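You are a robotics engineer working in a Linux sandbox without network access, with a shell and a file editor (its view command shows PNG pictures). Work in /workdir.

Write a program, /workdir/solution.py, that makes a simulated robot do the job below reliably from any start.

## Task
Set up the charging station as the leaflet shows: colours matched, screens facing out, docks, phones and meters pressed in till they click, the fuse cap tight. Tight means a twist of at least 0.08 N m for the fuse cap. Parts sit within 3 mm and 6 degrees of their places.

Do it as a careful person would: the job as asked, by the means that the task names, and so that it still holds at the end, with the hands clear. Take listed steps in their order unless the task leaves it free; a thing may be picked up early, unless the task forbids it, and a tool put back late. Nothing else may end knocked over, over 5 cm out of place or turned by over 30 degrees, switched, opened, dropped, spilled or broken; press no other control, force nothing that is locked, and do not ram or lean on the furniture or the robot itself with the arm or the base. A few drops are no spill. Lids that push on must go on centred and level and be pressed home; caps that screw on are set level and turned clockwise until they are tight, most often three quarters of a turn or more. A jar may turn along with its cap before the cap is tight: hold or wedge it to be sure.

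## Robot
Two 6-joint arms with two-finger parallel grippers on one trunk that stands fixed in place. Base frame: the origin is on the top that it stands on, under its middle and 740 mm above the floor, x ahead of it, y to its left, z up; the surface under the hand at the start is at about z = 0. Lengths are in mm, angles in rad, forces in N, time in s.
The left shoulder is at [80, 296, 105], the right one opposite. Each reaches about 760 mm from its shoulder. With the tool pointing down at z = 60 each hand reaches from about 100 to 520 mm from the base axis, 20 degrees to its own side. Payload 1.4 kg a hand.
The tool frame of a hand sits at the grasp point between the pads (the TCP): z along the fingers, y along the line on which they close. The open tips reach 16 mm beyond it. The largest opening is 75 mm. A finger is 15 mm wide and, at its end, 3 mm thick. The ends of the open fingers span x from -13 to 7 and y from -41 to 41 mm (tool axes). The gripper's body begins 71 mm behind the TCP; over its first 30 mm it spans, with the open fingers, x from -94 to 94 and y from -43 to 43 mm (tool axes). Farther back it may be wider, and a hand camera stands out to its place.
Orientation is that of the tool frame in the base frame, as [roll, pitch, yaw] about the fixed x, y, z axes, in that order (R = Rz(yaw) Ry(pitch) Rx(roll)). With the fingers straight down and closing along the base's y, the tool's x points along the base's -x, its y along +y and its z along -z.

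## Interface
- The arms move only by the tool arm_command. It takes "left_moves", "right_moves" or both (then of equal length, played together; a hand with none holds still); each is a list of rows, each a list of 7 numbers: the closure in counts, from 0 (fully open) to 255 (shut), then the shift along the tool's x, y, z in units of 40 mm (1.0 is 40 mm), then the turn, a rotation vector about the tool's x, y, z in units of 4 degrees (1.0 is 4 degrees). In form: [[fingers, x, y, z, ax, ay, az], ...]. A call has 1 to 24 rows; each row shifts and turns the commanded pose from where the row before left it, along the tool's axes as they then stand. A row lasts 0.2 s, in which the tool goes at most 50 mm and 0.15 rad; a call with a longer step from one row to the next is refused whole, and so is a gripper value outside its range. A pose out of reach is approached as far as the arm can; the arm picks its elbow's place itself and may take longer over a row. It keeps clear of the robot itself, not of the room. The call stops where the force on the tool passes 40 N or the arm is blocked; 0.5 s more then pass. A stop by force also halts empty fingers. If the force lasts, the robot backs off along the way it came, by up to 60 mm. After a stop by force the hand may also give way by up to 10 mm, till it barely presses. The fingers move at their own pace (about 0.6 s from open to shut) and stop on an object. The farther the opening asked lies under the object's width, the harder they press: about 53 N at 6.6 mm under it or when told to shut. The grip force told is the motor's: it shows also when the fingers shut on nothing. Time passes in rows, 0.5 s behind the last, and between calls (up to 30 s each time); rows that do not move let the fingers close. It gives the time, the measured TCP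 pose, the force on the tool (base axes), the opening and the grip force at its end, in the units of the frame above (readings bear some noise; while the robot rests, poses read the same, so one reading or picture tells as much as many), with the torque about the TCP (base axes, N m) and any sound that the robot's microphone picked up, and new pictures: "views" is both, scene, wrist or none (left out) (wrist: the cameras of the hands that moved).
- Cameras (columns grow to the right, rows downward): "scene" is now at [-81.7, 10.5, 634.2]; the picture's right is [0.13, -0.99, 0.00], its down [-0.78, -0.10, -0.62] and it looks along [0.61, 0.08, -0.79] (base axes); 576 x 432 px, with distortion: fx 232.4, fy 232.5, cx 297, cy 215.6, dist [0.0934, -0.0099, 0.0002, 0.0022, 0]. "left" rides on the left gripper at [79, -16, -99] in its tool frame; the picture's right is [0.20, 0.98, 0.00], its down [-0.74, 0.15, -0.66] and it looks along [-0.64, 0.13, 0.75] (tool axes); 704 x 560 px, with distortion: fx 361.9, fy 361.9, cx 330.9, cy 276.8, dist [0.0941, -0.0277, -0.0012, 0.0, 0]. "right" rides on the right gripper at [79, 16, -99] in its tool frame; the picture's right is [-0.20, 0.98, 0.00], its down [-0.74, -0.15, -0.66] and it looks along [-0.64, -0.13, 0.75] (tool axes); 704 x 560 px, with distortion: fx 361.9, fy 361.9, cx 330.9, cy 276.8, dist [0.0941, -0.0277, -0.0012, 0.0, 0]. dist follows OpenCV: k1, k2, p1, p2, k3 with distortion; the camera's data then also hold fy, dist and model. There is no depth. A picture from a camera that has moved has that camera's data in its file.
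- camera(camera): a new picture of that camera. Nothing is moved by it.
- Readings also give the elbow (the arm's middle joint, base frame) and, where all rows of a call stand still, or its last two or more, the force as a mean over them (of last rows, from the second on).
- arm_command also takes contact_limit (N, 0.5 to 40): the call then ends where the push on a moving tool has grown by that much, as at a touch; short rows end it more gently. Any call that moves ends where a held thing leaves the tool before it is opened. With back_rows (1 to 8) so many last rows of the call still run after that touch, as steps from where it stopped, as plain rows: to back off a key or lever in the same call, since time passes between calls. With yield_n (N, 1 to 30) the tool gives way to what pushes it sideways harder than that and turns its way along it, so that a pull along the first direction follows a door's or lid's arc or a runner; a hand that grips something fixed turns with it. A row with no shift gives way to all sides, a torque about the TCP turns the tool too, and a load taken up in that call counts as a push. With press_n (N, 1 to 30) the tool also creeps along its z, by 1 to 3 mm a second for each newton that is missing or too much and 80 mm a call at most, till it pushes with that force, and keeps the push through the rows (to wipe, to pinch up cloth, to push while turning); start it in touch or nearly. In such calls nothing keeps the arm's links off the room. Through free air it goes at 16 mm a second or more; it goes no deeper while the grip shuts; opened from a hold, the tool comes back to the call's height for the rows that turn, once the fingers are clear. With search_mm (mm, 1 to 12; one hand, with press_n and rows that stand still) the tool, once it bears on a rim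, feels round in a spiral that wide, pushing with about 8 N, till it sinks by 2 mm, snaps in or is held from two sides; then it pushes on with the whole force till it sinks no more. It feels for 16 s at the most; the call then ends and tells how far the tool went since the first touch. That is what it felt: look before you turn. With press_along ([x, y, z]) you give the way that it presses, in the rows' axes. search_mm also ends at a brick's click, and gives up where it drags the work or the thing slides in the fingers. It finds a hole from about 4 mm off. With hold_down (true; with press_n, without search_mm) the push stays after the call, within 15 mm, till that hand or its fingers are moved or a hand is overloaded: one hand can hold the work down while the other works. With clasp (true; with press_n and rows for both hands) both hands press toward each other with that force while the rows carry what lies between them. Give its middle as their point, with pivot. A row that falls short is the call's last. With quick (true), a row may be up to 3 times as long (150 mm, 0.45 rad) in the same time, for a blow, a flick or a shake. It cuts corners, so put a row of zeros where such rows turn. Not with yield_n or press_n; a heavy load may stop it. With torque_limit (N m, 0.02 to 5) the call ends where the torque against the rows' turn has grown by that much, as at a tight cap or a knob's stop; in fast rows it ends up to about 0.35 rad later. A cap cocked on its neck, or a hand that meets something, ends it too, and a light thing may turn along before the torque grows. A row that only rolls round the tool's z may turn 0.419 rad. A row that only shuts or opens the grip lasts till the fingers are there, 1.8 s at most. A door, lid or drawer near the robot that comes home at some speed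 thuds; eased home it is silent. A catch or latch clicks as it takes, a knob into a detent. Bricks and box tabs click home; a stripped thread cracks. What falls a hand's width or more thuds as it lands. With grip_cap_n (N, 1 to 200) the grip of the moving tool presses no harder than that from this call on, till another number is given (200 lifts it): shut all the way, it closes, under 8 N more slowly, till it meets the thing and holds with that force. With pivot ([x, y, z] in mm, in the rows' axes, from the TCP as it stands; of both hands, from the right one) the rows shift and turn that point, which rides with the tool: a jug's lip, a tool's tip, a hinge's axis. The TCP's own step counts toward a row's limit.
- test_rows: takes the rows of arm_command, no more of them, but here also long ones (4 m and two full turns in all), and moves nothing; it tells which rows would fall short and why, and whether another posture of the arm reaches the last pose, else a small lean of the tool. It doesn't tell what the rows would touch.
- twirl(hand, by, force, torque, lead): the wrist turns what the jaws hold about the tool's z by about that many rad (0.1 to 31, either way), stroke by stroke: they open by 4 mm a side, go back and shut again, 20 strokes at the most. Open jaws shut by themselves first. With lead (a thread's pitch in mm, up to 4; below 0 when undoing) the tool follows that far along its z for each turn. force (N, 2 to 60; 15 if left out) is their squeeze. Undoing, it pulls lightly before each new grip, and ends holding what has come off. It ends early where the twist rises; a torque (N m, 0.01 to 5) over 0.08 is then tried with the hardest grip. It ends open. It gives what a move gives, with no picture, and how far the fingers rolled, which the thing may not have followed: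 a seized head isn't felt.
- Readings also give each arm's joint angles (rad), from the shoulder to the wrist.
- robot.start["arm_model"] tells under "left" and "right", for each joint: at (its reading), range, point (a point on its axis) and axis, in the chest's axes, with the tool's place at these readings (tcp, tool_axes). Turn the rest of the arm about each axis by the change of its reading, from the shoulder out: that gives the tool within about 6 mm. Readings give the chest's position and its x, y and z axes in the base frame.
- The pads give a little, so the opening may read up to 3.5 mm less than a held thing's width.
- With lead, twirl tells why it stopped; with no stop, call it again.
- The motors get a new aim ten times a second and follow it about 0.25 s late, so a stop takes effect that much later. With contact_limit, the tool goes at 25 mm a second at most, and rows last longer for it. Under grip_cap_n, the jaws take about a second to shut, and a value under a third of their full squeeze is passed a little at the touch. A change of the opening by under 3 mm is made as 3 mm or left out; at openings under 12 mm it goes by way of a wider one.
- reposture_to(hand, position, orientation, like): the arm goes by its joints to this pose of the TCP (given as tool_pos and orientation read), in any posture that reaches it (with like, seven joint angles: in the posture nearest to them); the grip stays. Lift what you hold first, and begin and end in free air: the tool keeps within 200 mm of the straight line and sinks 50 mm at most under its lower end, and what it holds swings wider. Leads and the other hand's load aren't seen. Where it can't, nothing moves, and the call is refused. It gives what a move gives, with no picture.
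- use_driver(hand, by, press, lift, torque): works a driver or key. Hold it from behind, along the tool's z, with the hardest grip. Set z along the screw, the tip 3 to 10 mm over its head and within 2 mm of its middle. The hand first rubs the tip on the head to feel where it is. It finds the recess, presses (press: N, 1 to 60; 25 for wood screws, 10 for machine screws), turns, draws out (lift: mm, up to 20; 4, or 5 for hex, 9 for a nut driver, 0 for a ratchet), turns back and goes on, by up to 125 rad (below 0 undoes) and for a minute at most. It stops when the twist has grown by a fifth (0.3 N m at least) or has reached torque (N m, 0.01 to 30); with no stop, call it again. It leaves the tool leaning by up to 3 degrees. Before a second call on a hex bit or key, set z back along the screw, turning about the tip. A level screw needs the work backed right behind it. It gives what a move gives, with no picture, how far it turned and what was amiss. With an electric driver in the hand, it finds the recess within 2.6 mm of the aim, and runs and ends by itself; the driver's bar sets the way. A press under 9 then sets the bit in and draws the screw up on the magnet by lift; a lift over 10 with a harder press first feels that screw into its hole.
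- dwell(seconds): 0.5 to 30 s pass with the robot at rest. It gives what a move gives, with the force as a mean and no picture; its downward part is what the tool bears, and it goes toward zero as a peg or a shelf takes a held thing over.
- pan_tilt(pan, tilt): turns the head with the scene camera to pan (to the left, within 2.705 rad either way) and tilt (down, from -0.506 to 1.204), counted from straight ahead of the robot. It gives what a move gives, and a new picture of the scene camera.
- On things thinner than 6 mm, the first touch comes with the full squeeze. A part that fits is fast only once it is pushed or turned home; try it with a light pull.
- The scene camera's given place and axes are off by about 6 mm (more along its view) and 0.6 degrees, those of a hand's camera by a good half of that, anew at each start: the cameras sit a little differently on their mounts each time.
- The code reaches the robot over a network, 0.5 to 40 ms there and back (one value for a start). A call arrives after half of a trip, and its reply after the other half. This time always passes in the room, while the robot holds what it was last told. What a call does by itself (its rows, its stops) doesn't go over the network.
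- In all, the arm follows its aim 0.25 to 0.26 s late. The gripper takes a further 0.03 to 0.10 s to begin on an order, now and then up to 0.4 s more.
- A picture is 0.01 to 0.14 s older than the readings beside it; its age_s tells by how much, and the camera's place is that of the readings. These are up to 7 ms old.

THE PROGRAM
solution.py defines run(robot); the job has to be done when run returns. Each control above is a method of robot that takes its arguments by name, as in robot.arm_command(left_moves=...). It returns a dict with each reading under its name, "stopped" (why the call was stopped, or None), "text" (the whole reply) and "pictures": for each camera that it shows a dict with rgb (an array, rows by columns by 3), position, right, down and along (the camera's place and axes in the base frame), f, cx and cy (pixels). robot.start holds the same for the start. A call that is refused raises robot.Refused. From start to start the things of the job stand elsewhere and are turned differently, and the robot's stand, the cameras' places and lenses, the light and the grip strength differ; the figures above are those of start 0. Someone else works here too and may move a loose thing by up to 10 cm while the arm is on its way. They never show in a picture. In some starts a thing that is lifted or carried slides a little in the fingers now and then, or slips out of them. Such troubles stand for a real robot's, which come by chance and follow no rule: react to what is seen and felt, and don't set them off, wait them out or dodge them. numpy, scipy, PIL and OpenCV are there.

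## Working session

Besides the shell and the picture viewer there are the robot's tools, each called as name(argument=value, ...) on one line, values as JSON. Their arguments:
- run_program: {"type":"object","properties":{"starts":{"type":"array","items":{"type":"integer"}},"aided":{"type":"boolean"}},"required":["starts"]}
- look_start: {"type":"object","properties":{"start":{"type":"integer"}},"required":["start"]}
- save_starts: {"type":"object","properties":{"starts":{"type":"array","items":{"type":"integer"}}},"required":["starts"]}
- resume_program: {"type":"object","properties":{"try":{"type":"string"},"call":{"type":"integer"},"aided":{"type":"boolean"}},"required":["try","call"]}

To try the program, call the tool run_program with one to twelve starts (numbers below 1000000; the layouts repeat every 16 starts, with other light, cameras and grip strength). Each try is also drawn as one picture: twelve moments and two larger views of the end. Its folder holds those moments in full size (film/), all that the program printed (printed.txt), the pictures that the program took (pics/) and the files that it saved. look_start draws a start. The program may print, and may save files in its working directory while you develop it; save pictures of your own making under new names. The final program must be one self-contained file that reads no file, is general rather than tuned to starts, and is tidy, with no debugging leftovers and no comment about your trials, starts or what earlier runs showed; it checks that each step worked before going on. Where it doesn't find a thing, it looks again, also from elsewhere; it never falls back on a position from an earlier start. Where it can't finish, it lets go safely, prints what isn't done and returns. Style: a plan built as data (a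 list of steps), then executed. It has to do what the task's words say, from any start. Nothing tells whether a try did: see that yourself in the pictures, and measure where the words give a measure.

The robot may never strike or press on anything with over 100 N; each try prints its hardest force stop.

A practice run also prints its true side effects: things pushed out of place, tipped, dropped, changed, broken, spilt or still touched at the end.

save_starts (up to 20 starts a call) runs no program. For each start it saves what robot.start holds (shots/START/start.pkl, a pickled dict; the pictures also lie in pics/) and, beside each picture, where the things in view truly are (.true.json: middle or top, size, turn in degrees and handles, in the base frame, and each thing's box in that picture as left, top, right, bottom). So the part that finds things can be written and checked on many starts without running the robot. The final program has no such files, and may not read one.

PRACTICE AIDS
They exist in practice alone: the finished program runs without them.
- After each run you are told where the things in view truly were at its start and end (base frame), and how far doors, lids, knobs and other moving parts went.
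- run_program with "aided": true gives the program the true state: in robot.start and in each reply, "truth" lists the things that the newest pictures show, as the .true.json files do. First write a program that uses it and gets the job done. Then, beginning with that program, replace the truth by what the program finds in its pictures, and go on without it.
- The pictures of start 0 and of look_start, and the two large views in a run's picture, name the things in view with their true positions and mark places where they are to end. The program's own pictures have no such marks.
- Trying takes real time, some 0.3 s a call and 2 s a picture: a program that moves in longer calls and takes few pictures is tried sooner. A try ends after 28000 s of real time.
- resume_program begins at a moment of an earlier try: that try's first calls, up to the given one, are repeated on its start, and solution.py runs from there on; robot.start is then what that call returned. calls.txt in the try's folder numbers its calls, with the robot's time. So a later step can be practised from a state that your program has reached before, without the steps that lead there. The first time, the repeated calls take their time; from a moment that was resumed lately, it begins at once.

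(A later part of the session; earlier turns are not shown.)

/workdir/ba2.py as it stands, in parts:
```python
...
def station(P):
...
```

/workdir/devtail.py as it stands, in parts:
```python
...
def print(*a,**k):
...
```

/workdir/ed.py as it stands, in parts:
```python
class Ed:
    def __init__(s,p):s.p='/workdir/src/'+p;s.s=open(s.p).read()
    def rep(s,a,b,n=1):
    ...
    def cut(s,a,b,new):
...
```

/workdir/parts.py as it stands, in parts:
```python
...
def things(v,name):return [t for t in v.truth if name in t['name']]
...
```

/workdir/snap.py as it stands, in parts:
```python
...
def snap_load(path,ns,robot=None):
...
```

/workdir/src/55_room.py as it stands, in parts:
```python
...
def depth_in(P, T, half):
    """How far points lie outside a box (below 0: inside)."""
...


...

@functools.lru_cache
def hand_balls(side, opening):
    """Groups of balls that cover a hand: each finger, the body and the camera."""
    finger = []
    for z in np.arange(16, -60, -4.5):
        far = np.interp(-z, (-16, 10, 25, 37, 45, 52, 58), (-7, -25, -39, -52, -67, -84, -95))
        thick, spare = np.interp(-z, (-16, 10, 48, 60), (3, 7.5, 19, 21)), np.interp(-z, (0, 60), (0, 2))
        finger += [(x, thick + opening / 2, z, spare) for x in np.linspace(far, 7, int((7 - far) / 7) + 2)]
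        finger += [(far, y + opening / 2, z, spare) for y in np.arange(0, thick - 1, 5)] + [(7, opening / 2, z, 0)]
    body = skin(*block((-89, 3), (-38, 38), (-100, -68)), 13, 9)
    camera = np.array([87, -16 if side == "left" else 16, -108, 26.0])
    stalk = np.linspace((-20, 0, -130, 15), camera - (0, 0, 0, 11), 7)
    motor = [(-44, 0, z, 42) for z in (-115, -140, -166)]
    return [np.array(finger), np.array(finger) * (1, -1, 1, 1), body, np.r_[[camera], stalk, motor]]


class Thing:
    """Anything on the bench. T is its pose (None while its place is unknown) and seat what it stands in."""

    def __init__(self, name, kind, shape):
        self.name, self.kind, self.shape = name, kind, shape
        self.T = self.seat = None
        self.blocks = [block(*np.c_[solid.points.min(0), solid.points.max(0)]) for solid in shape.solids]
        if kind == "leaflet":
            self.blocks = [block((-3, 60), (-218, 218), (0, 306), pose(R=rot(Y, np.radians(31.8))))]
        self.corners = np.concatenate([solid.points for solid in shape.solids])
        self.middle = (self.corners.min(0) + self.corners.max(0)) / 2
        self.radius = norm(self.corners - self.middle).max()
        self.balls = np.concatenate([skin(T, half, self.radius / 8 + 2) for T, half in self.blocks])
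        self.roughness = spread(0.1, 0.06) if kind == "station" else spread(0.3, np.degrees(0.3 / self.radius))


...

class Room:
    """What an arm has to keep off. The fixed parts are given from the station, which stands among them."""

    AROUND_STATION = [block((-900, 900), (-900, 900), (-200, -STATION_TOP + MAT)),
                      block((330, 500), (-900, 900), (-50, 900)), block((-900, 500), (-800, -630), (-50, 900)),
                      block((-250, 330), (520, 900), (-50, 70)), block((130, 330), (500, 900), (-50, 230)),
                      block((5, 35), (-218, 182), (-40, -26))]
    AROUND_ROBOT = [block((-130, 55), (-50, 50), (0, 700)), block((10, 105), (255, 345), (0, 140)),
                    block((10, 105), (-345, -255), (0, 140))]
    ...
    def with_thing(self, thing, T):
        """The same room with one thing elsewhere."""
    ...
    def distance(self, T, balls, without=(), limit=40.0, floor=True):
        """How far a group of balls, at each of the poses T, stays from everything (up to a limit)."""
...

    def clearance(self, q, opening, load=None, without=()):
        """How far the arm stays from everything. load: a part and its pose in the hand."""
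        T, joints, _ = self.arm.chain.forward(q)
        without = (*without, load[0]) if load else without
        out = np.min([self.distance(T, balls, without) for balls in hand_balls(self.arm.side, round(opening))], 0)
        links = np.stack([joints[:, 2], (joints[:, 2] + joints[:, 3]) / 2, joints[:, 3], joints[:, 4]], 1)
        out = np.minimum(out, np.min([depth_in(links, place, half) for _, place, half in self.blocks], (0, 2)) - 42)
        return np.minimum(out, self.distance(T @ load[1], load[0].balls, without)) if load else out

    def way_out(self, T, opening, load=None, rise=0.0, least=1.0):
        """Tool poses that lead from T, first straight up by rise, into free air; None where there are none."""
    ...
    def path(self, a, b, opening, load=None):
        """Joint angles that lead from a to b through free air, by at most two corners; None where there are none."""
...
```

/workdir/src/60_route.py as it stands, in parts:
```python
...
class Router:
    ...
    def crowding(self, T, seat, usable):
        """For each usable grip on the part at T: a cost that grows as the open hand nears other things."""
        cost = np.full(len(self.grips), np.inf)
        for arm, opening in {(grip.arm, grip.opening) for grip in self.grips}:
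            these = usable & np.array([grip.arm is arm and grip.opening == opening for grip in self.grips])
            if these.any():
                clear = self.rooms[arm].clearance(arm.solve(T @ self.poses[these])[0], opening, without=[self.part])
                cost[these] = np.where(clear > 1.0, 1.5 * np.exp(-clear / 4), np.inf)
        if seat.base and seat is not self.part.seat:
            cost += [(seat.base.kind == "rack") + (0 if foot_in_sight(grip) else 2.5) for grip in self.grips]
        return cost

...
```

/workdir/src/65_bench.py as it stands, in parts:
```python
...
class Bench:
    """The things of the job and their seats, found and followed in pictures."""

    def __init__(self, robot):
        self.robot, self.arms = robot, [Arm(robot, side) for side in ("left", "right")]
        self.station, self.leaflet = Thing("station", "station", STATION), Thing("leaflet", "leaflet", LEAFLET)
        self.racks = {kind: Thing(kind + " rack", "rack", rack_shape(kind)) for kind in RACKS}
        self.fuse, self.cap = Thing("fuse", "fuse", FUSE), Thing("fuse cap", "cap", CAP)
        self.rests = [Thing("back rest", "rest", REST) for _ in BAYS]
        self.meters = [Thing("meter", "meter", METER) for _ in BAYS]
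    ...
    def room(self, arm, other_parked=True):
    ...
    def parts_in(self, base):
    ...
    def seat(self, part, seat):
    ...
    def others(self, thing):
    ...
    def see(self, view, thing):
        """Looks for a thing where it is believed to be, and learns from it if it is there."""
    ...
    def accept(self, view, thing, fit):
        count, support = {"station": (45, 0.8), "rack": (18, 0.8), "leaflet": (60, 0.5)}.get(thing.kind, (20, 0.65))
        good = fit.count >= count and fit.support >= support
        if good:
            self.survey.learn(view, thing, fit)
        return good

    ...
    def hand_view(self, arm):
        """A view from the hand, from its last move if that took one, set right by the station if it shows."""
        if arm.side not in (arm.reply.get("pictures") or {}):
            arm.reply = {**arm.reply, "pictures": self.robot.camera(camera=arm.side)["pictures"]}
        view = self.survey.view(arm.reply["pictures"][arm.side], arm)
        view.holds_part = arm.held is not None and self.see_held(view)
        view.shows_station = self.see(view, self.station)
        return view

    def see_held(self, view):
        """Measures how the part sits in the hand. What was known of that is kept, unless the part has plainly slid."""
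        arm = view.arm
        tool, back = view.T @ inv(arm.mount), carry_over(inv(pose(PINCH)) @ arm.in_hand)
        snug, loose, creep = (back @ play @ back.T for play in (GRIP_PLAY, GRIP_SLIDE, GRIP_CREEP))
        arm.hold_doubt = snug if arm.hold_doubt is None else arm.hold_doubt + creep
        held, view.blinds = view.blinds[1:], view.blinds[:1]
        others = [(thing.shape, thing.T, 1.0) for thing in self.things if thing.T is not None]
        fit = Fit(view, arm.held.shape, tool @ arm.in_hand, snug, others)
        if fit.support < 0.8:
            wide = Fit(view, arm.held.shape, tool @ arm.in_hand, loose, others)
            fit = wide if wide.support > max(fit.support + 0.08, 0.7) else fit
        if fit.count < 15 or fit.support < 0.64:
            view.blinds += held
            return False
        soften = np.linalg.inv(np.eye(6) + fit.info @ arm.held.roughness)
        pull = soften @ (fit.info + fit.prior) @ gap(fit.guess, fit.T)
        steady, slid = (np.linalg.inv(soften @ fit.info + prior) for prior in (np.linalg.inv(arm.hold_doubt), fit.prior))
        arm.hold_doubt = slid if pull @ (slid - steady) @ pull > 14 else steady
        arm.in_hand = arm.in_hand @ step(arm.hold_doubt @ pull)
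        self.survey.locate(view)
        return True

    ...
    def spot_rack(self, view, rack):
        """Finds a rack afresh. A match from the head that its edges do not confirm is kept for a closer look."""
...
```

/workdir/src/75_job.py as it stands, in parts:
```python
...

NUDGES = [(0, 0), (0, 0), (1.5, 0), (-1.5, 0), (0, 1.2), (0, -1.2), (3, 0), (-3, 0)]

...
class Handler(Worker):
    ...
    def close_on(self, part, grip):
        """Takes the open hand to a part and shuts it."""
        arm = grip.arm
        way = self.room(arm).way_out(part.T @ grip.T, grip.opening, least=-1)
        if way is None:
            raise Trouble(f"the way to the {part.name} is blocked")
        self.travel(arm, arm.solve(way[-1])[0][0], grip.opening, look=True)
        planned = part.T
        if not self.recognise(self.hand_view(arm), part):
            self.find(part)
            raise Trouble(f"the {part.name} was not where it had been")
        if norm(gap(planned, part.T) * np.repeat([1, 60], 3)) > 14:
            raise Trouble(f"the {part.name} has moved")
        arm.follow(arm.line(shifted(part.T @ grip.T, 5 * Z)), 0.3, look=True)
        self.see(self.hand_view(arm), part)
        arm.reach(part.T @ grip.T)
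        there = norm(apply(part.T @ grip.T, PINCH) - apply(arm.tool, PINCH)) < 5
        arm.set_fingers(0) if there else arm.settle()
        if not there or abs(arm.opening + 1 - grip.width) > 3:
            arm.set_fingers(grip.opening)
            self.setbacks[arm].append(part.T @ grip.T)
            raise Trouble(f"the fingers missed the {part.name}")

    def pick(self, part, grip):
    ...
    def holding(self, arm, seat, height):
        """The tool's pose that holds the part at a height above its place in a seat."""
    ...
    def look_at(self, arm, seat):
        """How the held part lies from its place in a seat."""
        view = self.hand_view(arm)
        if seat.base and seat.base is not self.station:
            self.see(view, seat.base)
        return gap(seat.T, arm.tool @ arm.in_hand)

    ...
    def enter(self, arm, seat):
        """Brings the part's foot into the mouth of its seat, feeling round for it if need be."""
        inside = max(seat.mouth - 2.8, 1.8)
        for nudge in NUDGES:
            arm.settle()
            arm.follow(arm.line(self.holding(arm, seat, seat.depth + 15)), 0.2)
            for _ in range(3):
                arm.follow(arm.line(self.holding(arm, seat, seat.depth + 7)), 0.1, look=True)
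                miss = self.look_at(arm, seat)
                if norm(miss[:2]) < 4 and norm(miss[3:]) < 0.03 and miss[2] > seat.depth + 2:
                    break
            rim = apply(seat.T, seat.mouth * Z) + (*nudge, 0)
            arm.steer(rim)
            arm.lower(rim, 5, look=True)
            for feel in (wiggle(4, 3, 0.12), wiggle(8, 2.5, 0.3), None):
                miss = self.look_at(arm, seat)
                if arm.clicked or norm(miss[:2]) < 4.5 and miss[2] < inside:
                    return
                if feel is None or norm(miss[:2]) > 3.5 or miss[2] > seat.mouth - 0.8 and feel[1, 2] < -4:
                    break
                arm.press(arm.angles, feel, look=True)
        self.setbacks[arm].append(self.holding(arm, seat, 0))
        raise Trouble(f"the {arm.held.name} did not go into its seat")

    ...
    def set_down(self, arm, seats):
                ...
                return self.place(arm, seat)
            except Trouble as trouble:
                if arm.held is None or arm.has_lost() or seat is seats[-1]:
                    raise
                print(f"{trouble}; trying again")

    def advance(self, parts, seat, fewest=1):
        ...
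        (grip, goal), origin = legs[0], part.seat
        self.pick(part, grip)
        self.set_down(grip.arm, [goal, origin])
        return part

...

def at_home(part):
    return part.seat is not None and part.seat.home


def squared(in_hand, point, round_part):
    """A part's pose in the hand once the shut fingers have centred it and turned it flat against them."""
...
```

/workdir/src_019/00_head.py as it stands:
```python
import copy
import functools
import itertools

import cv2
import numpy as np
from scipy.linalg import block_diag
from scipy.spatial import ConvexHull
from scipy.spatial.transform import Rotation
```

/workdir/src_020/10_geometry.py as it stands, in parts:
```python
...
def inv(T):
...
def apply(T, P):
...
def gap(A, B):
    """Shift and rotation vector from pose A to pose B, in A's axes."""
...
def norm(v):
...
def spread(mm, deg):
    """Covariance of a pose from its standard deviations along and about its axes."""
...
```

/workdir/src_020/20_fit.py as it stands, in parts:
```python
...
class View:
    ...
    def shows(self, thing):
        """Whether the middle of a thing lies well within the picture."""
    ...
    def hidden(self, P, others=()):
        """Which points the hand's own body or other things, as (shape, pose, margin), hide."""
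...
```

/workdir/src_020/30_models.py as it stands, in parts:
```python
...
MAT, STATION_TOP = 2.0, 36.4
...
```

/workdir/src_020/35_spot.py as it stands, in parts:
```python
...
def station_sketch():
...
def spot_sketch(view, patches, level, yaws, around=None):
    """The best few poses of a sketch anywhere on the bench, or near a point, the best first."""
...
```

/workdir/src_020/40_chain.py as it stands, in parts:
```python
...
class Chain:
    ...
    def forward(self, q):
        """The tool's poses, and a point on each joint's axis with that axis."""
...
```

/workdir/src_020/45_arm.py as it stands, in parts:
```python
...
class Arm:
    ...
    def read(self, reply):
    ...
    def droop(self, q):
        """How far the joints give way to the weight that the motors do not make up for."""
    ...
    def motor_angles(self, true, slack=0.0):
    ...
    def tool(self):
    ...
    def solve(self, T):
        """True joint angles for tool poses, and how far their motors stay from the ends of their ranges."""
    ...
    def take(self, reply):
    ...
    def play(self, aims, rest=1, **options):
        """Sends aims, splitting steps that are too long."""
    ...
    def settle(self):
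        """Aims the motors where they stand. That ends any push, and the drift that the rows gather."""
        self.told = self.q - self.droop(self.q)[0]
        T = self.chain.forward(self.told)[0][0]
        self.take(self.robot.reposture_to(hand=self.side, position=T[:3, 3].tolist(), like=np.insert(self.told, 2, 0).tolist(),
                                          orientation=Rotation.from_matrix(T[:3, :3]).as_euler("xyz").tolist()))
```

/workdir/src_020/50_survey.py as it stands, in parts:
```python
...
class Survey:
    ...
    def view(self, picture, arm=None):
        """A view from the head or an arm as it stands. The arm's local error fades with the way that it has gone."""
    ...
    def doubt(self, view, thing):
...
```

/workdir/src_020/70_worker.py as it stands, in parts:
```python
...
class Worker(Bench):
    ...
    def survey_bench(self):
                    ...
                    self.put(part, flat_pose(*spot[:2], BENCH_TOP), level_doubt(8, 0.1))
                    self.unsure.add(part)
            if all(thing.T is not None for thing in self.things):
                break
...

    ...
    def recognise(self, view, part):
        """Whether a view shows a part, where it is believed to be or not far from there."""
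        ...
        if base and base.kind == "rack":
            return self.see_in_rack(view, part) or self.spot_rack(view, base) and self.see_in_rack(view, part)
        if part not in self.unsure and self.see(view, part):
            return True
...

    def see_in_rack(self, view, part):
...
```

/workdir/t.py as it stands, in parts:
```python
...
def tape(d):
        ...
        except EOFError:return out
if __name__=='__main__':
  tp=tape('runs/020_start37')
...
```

```bash
cd /workdir && cat > /tmp/e.py <<'E'
import sys;sys.path.insert(0,'/workdir')
from ed import Ed
with Ed('55_room.py') as e:
    e.rep('''class Thing:''','''@functools.lru_cache
def guard_balls(side, opening):
    """The balls round a hand that the robot itself keeps off the arm's own foot and upper arm."""
    finger = [(0, 2, 10, 17), (0, 2, -15, 17), (0, 10, -50, 24), (-40, 10, -50, 24), (-85, 10, -55, 24)]
    body = [(87, -16 if side == "left" else 16, -103, 29), (35, 0, -116, 20), (-44, 0, -140, 26)]
    return np.array([(x, s * (y + opening / 2), z, r) for x, y, z, r in finger for s in (-1, 1)]
                    + [(x, y, -84, 14) for x in (-80, -44, -8) for y in (-30, 30)] + body)


def off_line(P, a, b):
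    """How far points lie from the stretch between a and b."""
    share = np.clip(((P - a) * (b - a)).sum(-1) / norm(b - a) ** 2, 0, 1)
    return norm(P - a - share[..., None] * (b - a))


class Thing:''')
    e.rep('''    def clearance(self, q, opening, load=None, without=()):''','''    def off_itself(self, q, opening):
        """How far the hand stays from where the robot would halt it for its own arm's sake."""
        T, joints, _ = self.arm.chain.forward(self.arm.motor_angles(q))
        balls, foot = guard_balls(self.arm.side, round(opening)), joints[0, 0] * (1, 1, 0)
        P = balls[:, :3] @ T[:, :3, :3].transpose(0, 2, 1) + T[:, None, :3, 3]
        return (np.minimum(off_line(P, foot, foot + 82 * Z) - 56, off_line(P, joints[:, [1]], joints[:, [2]]) - 31) - balls[:, 3]).min(1)

    def clearance(self, q, opening, load=None, without=()):''')
    e.rep('''        out = np.minimum(out, np.min([depth_in(links, place, half) for _, place, half in self.blocks], (0, 2)) - 42)
''','''        out = np.minimum(out, np.min([depth_in(links, place, half) for _, place, half in self.blocks], (0, 2)) - 42)
        out = np.minimum(out, self.off_itself(q, opening))
''')
with Ed('60_route.py') as e:
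    e.rep('''"""For each usable grip on the part at T: a cost that grows as the open hand nears other things."""''','''"""For each usable grip on the part at T: a cost that grows as the open hand nears other things or they block its view."""''')
    e.cut('''                clear = self.rooms[arm].clearance(''','''        if seat.base and seat is not''','''                room, tools = self.rooms[arm], T @ self.poses[these]
                clear = room.clearance(arm.solve(tools)[0], opening, without=[self.part])
                sight = np.c_[np.linspace(arm.mount[:3, 3], 16 * Z, 13)[2:-2], np.zeros(9)]
                blind = room.distance(tools, sight, [self.part], 1.0) < 0
                cost[these] = np.where(clear > 1.0, 1.5 * np.exp(-clear / 4) + 1.5 * blind, np.inf)
''')
with Ed('45_arm.py') as e:
    e.cut('''        self.told = self.q - self.droop(self.q)[0]
''',None,'''        told = self.q - self.droop(self.q)[0]
        T = self.chain.forward(told)[0][0]
        try:
            self.take(self.robot.reposture_to(hand=self.side, position=T[:3, 3].tolist(), like=np.insert(told, 2, 0).tolist(),
                                              orientation=Rotation.from_matrix(T[:3, :3]).as_euler("xyz").tolist()))
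            self.told = told
        except self.robot.Refused:
            self.play([self.q])
''')
with Ed('65_bench.py') as e:
    e.rep('''        view.shows_station = self.see(view, self.station)
''','''        view.shows_station = self.see(view, self.station)
        for part in self.things if not view.shows_station else ():
            if at_home(part) and part.kind in ("phone", "rest", "meter"):
                self.see(view, part)
''')
    e.rep('''"""A view from the hand, from its last move if that took one, set right by the station if it shows."""''','''"""A view from the hand, from its last move if that took one, set right by the station or else by what stands in it."""''')
    e.rep('fit.count < 15 or fit.support < 0.64:','fit.count < 15 or fit.support < (0.64 if fit.count < 200 else 0.55):')
    e.rep('''.get(thing.kind, (20, 0.65))''','''.get(thing.kind, (20, 0.65))''')
with Ed('75_job.py') as e:
    e.rep('''        way = self.room(arm).way_out(part.T @ grip.T, grip.opening, least=-1)''','''        way = self.room(arm).with_thing(part, part.T).way_out(part.T @ grip.T, grip.opening, least=-1)''')
    e.rep('''        planned = part.T
        if not self.recognise(self.hand_view(arm), part):''','''        planned, view = part.T, self.hand_view(arm)
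        if not self.recognise(view, part) and view.hidden(apply(part.T, part.corners), self.others(part)).mean() < 0.7:''')
    e.rep('''            self.setbacks[arm].append(part.T @ grip.T)
''','''            self.unsure.add(part)
''')
    e.rep('''        self.setbacks[arm].append(self.holding(arm, seat, 0))
''','')
    e.rep('''        if seat.base and seat.base is not self.station:
            self.see(view, seat.base)
''','''        if seat.base and seat.base is not self.station and not self.see(view, seat.base):
            for other in self.parts_in(seat.base):
                self.see(view, other)
''')
    e.rep('''            rim = apply(seat.T, seat.mouth * Z) + (*nudge, 0)''','''            rim = apply(seat.T, (nudge[0] + AIM.get(arm.held.kind, 0), nudge[1], seat.mouth))''')
    e.rep('''NUDGES = ''','''AIM = {"meter": -1.1, "rest": -0.4}  # where the foot slips in best, from the middle of the mouth
NUDGES = ''')
    e.rep('[(0, 0), (0, 0), (1.5, 0), (-1.5, 0), (0, 1.2), (0, -1.2), (3, 0), (-3, 0)]','[(0, 0), (0, 0), (-1.5, 0), (1.5, 0), (0, 1.2), (0, -1.2), (-3, 0), (3, 0)]')
    e.rep('''            except Trouble as trouble:
                if arm.held is None''','''            except Trouble as trouble:
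                self.setbacks[arm].append(self.holding(arm, seat, 0))
                if arm.held is None''')
    e.rep('''        self.pick(part, grip)
        self.set_down''','''        self.setbacks[grip.arm].append(part.T @ grip.T)
        self.pick(part, grip)
        self.setbacks[grip.arm].pop()
        self.set_down''')
    e.cut('''def at_home(part):''','''def squared''','')
with Ed('55_room.py') as e:
    e.rep('''class Room:''','''def at_home(part):
    return part.seat is not None and part.seat.home


class Room:''')
with Ed('70_worker.py') as e:
    e.rep('''            return self.see_in_rack(view, part) or self.spot_rack(view, base) and self.see_in_rack(view, part)
''','''            return self.see_in_rack(view, part) or self.spot_rack(view, base) and self.see_in_rack(view, part)
''')
E
python /tmp/e.py; python build.py; cat dev.py | head -30; cat > g1.py <<'E'
from dev import *
from snap import *
from t import tape
def pic(tp,n,side):
    p=dict(tp[n][2]['pictures'][side]);p['rgb']=cv2.imdecode(p['rgb'],1);return p
if __name__=='__main__':
  tp=tape('runs/022_start40')
  e=snap_load('runs/022_start40/snap/609.pkl',globals());print(e.arms[1].errors[0],e.arms[0].errors[0],e.station.T[:3,3])
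  for n in (11,13,15,17,19):
    j=snap_load('runs/022_start40/snap/7.pkl',globals());a=j.arms[1];a.read(tp[n][2]);v=j.survey.view(pic(tp,n,'right'),a)
    b=e.arms[1];b.read(tp[n][2]);true=inv(b.tool@b.mount)@e.station.T;d=gap(j.station.T,v.T@true);C=j.survey.doubt(v,j.station)
    print(n,d*np.repeat([1,57.3],3),np.sqrt(np.diag(C))*np.repeat([1,57.3],3),'mahal %.1f'%np.sqrt(d@np.linalg.solve(C+spread(1,.3),d)),[gap(v.T@true,T)[[0,1,5]].round(2) for T in spot_sketch(v,station_sketch(),STATION_TOP,(-8,0,8),j.station.T[:3,3])])
E
python g1.py
```

```text
2157 lines
import pickle,glob,time,sys,os
for _f in sorted(glob.glob('/workdir/src/*.py')): exec(compile(open(_f).read(),_f,'exec'))
np.set_printoptions(precision=2,suppress=True,linewidth=200)
def show(view,fits=(),crop=None,scale=1,flip=True,pts=(),pad=30,size=None):
    im=(255*np.clip(view.image/1.25,0,1)**.7).astype(np.uint8)[...,::-1]
    if crop is True:
        uv=np.concatenate([f.edges.uv for f in fits if f.count>=6]+[p for p in pts]);lo=np.maximum(uv.min(0)-pad,0).astype(int);hi=np.minimum(uv.max(0)+pad,view.size).astype(int);crop=(*lo,*hi)
    x0,y0,x1,y1=crop or (0,0,*view.size)
    if size:scale=min(size[0]/(x1-x0),size[1]/(y1-y0))
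    im=cv2.resize(np.ascontiguousarray(im[y0:y1,x0:x1]),None,fx=scale,fy=scale,interpolation=cv2.INTER_CUBIC)
    def dots(uv,col):
        for u in np.rint((uv-(x0,y0)+.5)*scale-.5).astype(int):
            if 0<=u[0]<im.shape[1] and 0<=u[1]<im.shape[0]:im[u[1]:u[1]+1+(scale>2.5),u[0]:u[0]+1+(scale>2.5)]=col
    for f in fits:
        if f.count>=6:dots(f.edges.uv[f.found],(0,255,0));dots(f.edges.uv[~f.found],(255,0,255))
    for p in pts:dots(p,(0,255,255))
    return np.ascontiguousarray(im[::-1,::-1]) if flip else im
from mont import mont
from scipy.spatial import cKDTree
def tune(build,P,keys,fits,rounds=4,reach=(4,3,2,2,2,2,2,2),covs=None,pri=3.):
    """refine model parameters P[keys] over fits (each keeps its own pose and prior)"""
    for it in range(rounds):
        sh=build(P);alt=[build({**P,k:P[k]+.05}) for k in keys]
        H=np.eye(len(keys))/pri**2;g=np.zeros(len(keys));rs=[]
        for f in fits:
            f.shape=sh;f.refine(reach[it],reach[it]/3);e=Edges(f.view,sh,f.T,f.others,2.5)
            if e.count<10:continue
            off,tr=e.nearest(reach[it]);w=tr*e.weight**2/(1+(off/(reach[it]/3))**2)**2/.09;D=[]
            for s2 in alt:
                e2=Edges(f.view,s2,f.T,f.others,2.5);dd,ii=cKDTree(np.c_[e2.uv,30*e2.normal]).query(np.c_[e.uv,30*e.normal])
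[ 0.04 -0.01 -0.01 -0.09  0.03  0.04] [-0.03  0.01 -0.01  0.    0.02  0.06] [366.82 101.42  36.06]
11 [-13.45 -38.63 -27.34  -6.47   5.35   2.61] [13.34 11.46 11.    2.6   2.24  4.2 ] mahal 4.3 [array([-21.77,  -6.72,   0.1 ]), array([-18.54, -35.78,   0.1 ])]
13 [-18.24 -35.63 -32.38  -5.86   5.58   2.82] [13.05 11.26 11.4   2.43  2.27  4.21] mahal 4.6 [array([-20.59, -21.8 ,   0.05]), array([-23.62,  -2.58,   0.07])]
15 [-22.44 -29.49 -29.42  -4.61   5.96   2.85] [12.89 10.86 11.43  2.2   2.5   4.21] mahal 4.7 [array([-11.13, -20.21,   0.03])]
17 [-23.97 -22.67 -21.04  -3.22   6.2    2.68] [12.8  10.9  11.44  2.21  2.63  4.2 ] mahal 4.8 []
19 [ -7.52 -36.79 -52.64  -7.91   4.01   2.65] [11.75 11.04 14.58  3.12  2.33  3.43] mahal 5.0 []
```

```bash
cd /workdir && ls && wc -l src/*.py && cat src/00_head.py src/10_geometry.py
```

```text
__pycache__
an1.py
an2.py
an3.py
an4.py
an5.py
an6.py
ba0.pkl
ba0.py
ba1.pkl
ba1.py
ba2.pkl
ba2.py
big.py
build.py
cal1.py
cal2.pkl
cal2.py
data.py
db1.py
dev.py
devtail.py
ed.py
fing.py
g1.py
kin.py
layouts.pkl
lg.sh
m1.pkl
m1.py
m2.py
mi.py
mi2.py
mksnap.py
mont.py
parts.py
pics
pk.py
plantest.py
plot.py
rp.py
rt1.py
rt2.py
rt3.py
runs
self2.pkl
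selfc.py
selfc2.py
selfc3.py
shots
sl.py
sm.py
snap.py
solution.py
src
src_019
src_020
st1.py
start0
t.pkl
t.py
t2.py
v
vis.py
xlib.py
    11 src/00_head.py
   146 src/10_geometry.py
   266 src/20_fit.py
    68 src/30_models.py
    99 src/35_spot.py
    89 src/40_chain.py
   237 src/45_arm.py
   104 src/50_survey.py
   216 src/55_room.py
   125 src/60_route.py
   204 src/65_bench.py
   165 src/70_worker.py
   206 src/75_job.py
   121 src/80_plan.py
  2057 total
import copy
import functools
import itertools
import re

import cv2
import numpy as np
from scipy.linalg import block_diag
from scipy.spatial import ConvexHull
from scipy.spatial.transform import Rotation

# ---------------------------------------------------------------- geometry

X, Y, Z = np.eye(3)
DOWN = np.diag([-1.0, 1.0, -1.0])


def rot(axis, angle):
    """Rotation matrix (or a stack of them) about a unit axis."""
    return Rotation.from_rotvec(np.multiply.outer(angle, np.asarray(axis, float))).as_matrix()


def pose(p=(0, 0, 0), R=None):
    T = np.eye(4)
    T[:3, 3] = p
    if R is not None:
        T[:3, :3] = R
    return T


def flat_pose(x, y, z, yaw=0.0):
    return pose((x, y, z), rot(Z, yaw))


def inv(T):
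    return pose(-T[:3, :3].T @ T[:3, 3], T[:3, :3].T)


def apply(T, P):
    return np.asarray(P, float) @ T[:3, :3].T + T[:3, 3]


def shifted(T, by):
    return pose(T[:3, 3] + by, T[:3, :3])


def step(d):
    """The pose that a shift and a rotation vector make."""
    return pose(d[:3], Rotation.from_rotvec(d[3:]).as_matrix())


def gap(A, B):
    """Shift and rotation vector from pose A to pose B, in A's axes."""
    D = inv(A) @ B
    return np.r_[D[:3, 3], Rotation.from_matrix(D[:3, :3]).as_rotvec()]


def between(A, B, share):
    return A @ step(gap(A, B) * share)


def yaw_of(T):
    return np.arctan2(T[1, 0], T[0, 0])


def lean_of(T):
    return np.arccos(np.clip(T[2, 2], -1, 1))


def wrap(a):
    return (a + np.pi) % (2 * np.pi) - np.pi


def norm(v):
    return np.linalg.norm(v, axis=-1)


def unit(v):
    v = np.asarray(v, float)
    return v / (norm(v)[..., None] + 1e-12)


def skew(v):
    return np.cross(np.eye(3), v)


def carry_over(T):
    """Turns a small motion of a frame into the motion of a pose T that rides on it."""
    R = T[:3, :3].T
    return np.block([[R, -R @ skew(T[:3, 3])], [np.zeros((3, 3)), R]])


def spread(mm, deg):
    """Covariance of a pose from its standard deviations along and about its axes."""
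    return np.diag(np.r_[np.broadcast_to(mm, 3), np.radians(np.broadcast_to(deg, 3))] ** 2)


class Solid:
    """A convex body: the hull of some points. Its tone tells how its outline shows in a picture."""

    def __init__(self, points, tone=None):
        hull = ConvexHull(np.asarray(points, float))
        self.points, self.tone = hull.points[hull.vertices], tone
        _, first, face = np.unique(hull.equations.round(4) + 0.0, axis=0, return_index=True, return_inverse=True)
        self.planes, face = hull.equations[first], face.ravel()
        ends, sides = [], []
        for i, (corners, others) in enumerate(zip(hull.simplices, hull.neighbors)):
            for k, j in enumerate(others):
                if j > i and face[i] != face[j]:
                    ends.append(hull.points[np.delete(corners, k)])
                    sides.append((face[i], face[j]))
        self.ends, self.sides = np.array(ends), np.array(sides)
        self.middle = (self.points.min(0) + self.points.max(0)) / 2
        self.radius = norm(self.points - self.middle).max()

    def hides(self, eye, P, grow=0.0):
        """Which of the points P lie behind or in this body, seen from eye."""
        n, d = self.planes[:, :3], self.planes[:, 3] - grow
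        start, rate = n @ eye + d, (P - eye) @ n.T
        t = -start / np.where(abs(rate) < 1e-9, 1e-9, rate)
        enter = np.where(rate < -1e-9, t, 0).max(1)
        leave = np.where(rate >= -1e-9, t, 1).min(1)
        return enter < np.minimum(leave, 1)

    def distance(self, P):
        return (P @ self.planes[:, :3].T + self.planes[:, 3]).max(-1)


def box(x, y, z, tone=None, bevel=0.0):
    """A block between the given bounds; a number stands for plus and minus that much."""
    bounds = [(-b, b) if np.isscalar(b) else b for b in (x, y, z)]
    corners = np.array(list(itertools.product(*bounds)), float)
    if bevel:
        inward = np.sign(corners.mean(0) - corners) * bevel
        corners = np.concatenate([corners + inward * (1 - axis) for axis in np.eye(3)])
    return Solid(corners, tone)


def rounded(a, b, r, n=3):
    """Outline of a rectangle with half sides a and b and round corners."""
    turns = [(k + i / n) * np.pi / 2 for k in range(4) for i in range(n + 1)]
    signs = np.repeat([(1, 1), (-1, 1), (-1, -1), (1, -1)], n + 1, axis=0)
    return signs * (a - r, b - r) + r * np.c_[np.cos(turns), np.sin(turns)]


def slab(axis, middle, a, b, half, r, bevel=0.0, tone=None):
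    """A plate across the given axis, with round corners and bevelled rims."""
    layers = [(bevel, half), (0, half - bevel)]
    P = [np.insert(rounded(a - cut, b - cut, r - cut), axis, sign * h, axis=1)
         for cut, h in layers for sign in (-1, 1)]
    return Solid(np.concatenate(P) + middle, tone)


def drum(radius, z, tone=None, at=(0, 0), sides=20):
    a = np.arange(sides) * 2 * np.pi / sides
    ring = at + radius * 1.005 * np.c_[np.cos(a), np.sin(a)]
    return Solid([(x, y, h) for x, y in ring for h in z], tone)
```

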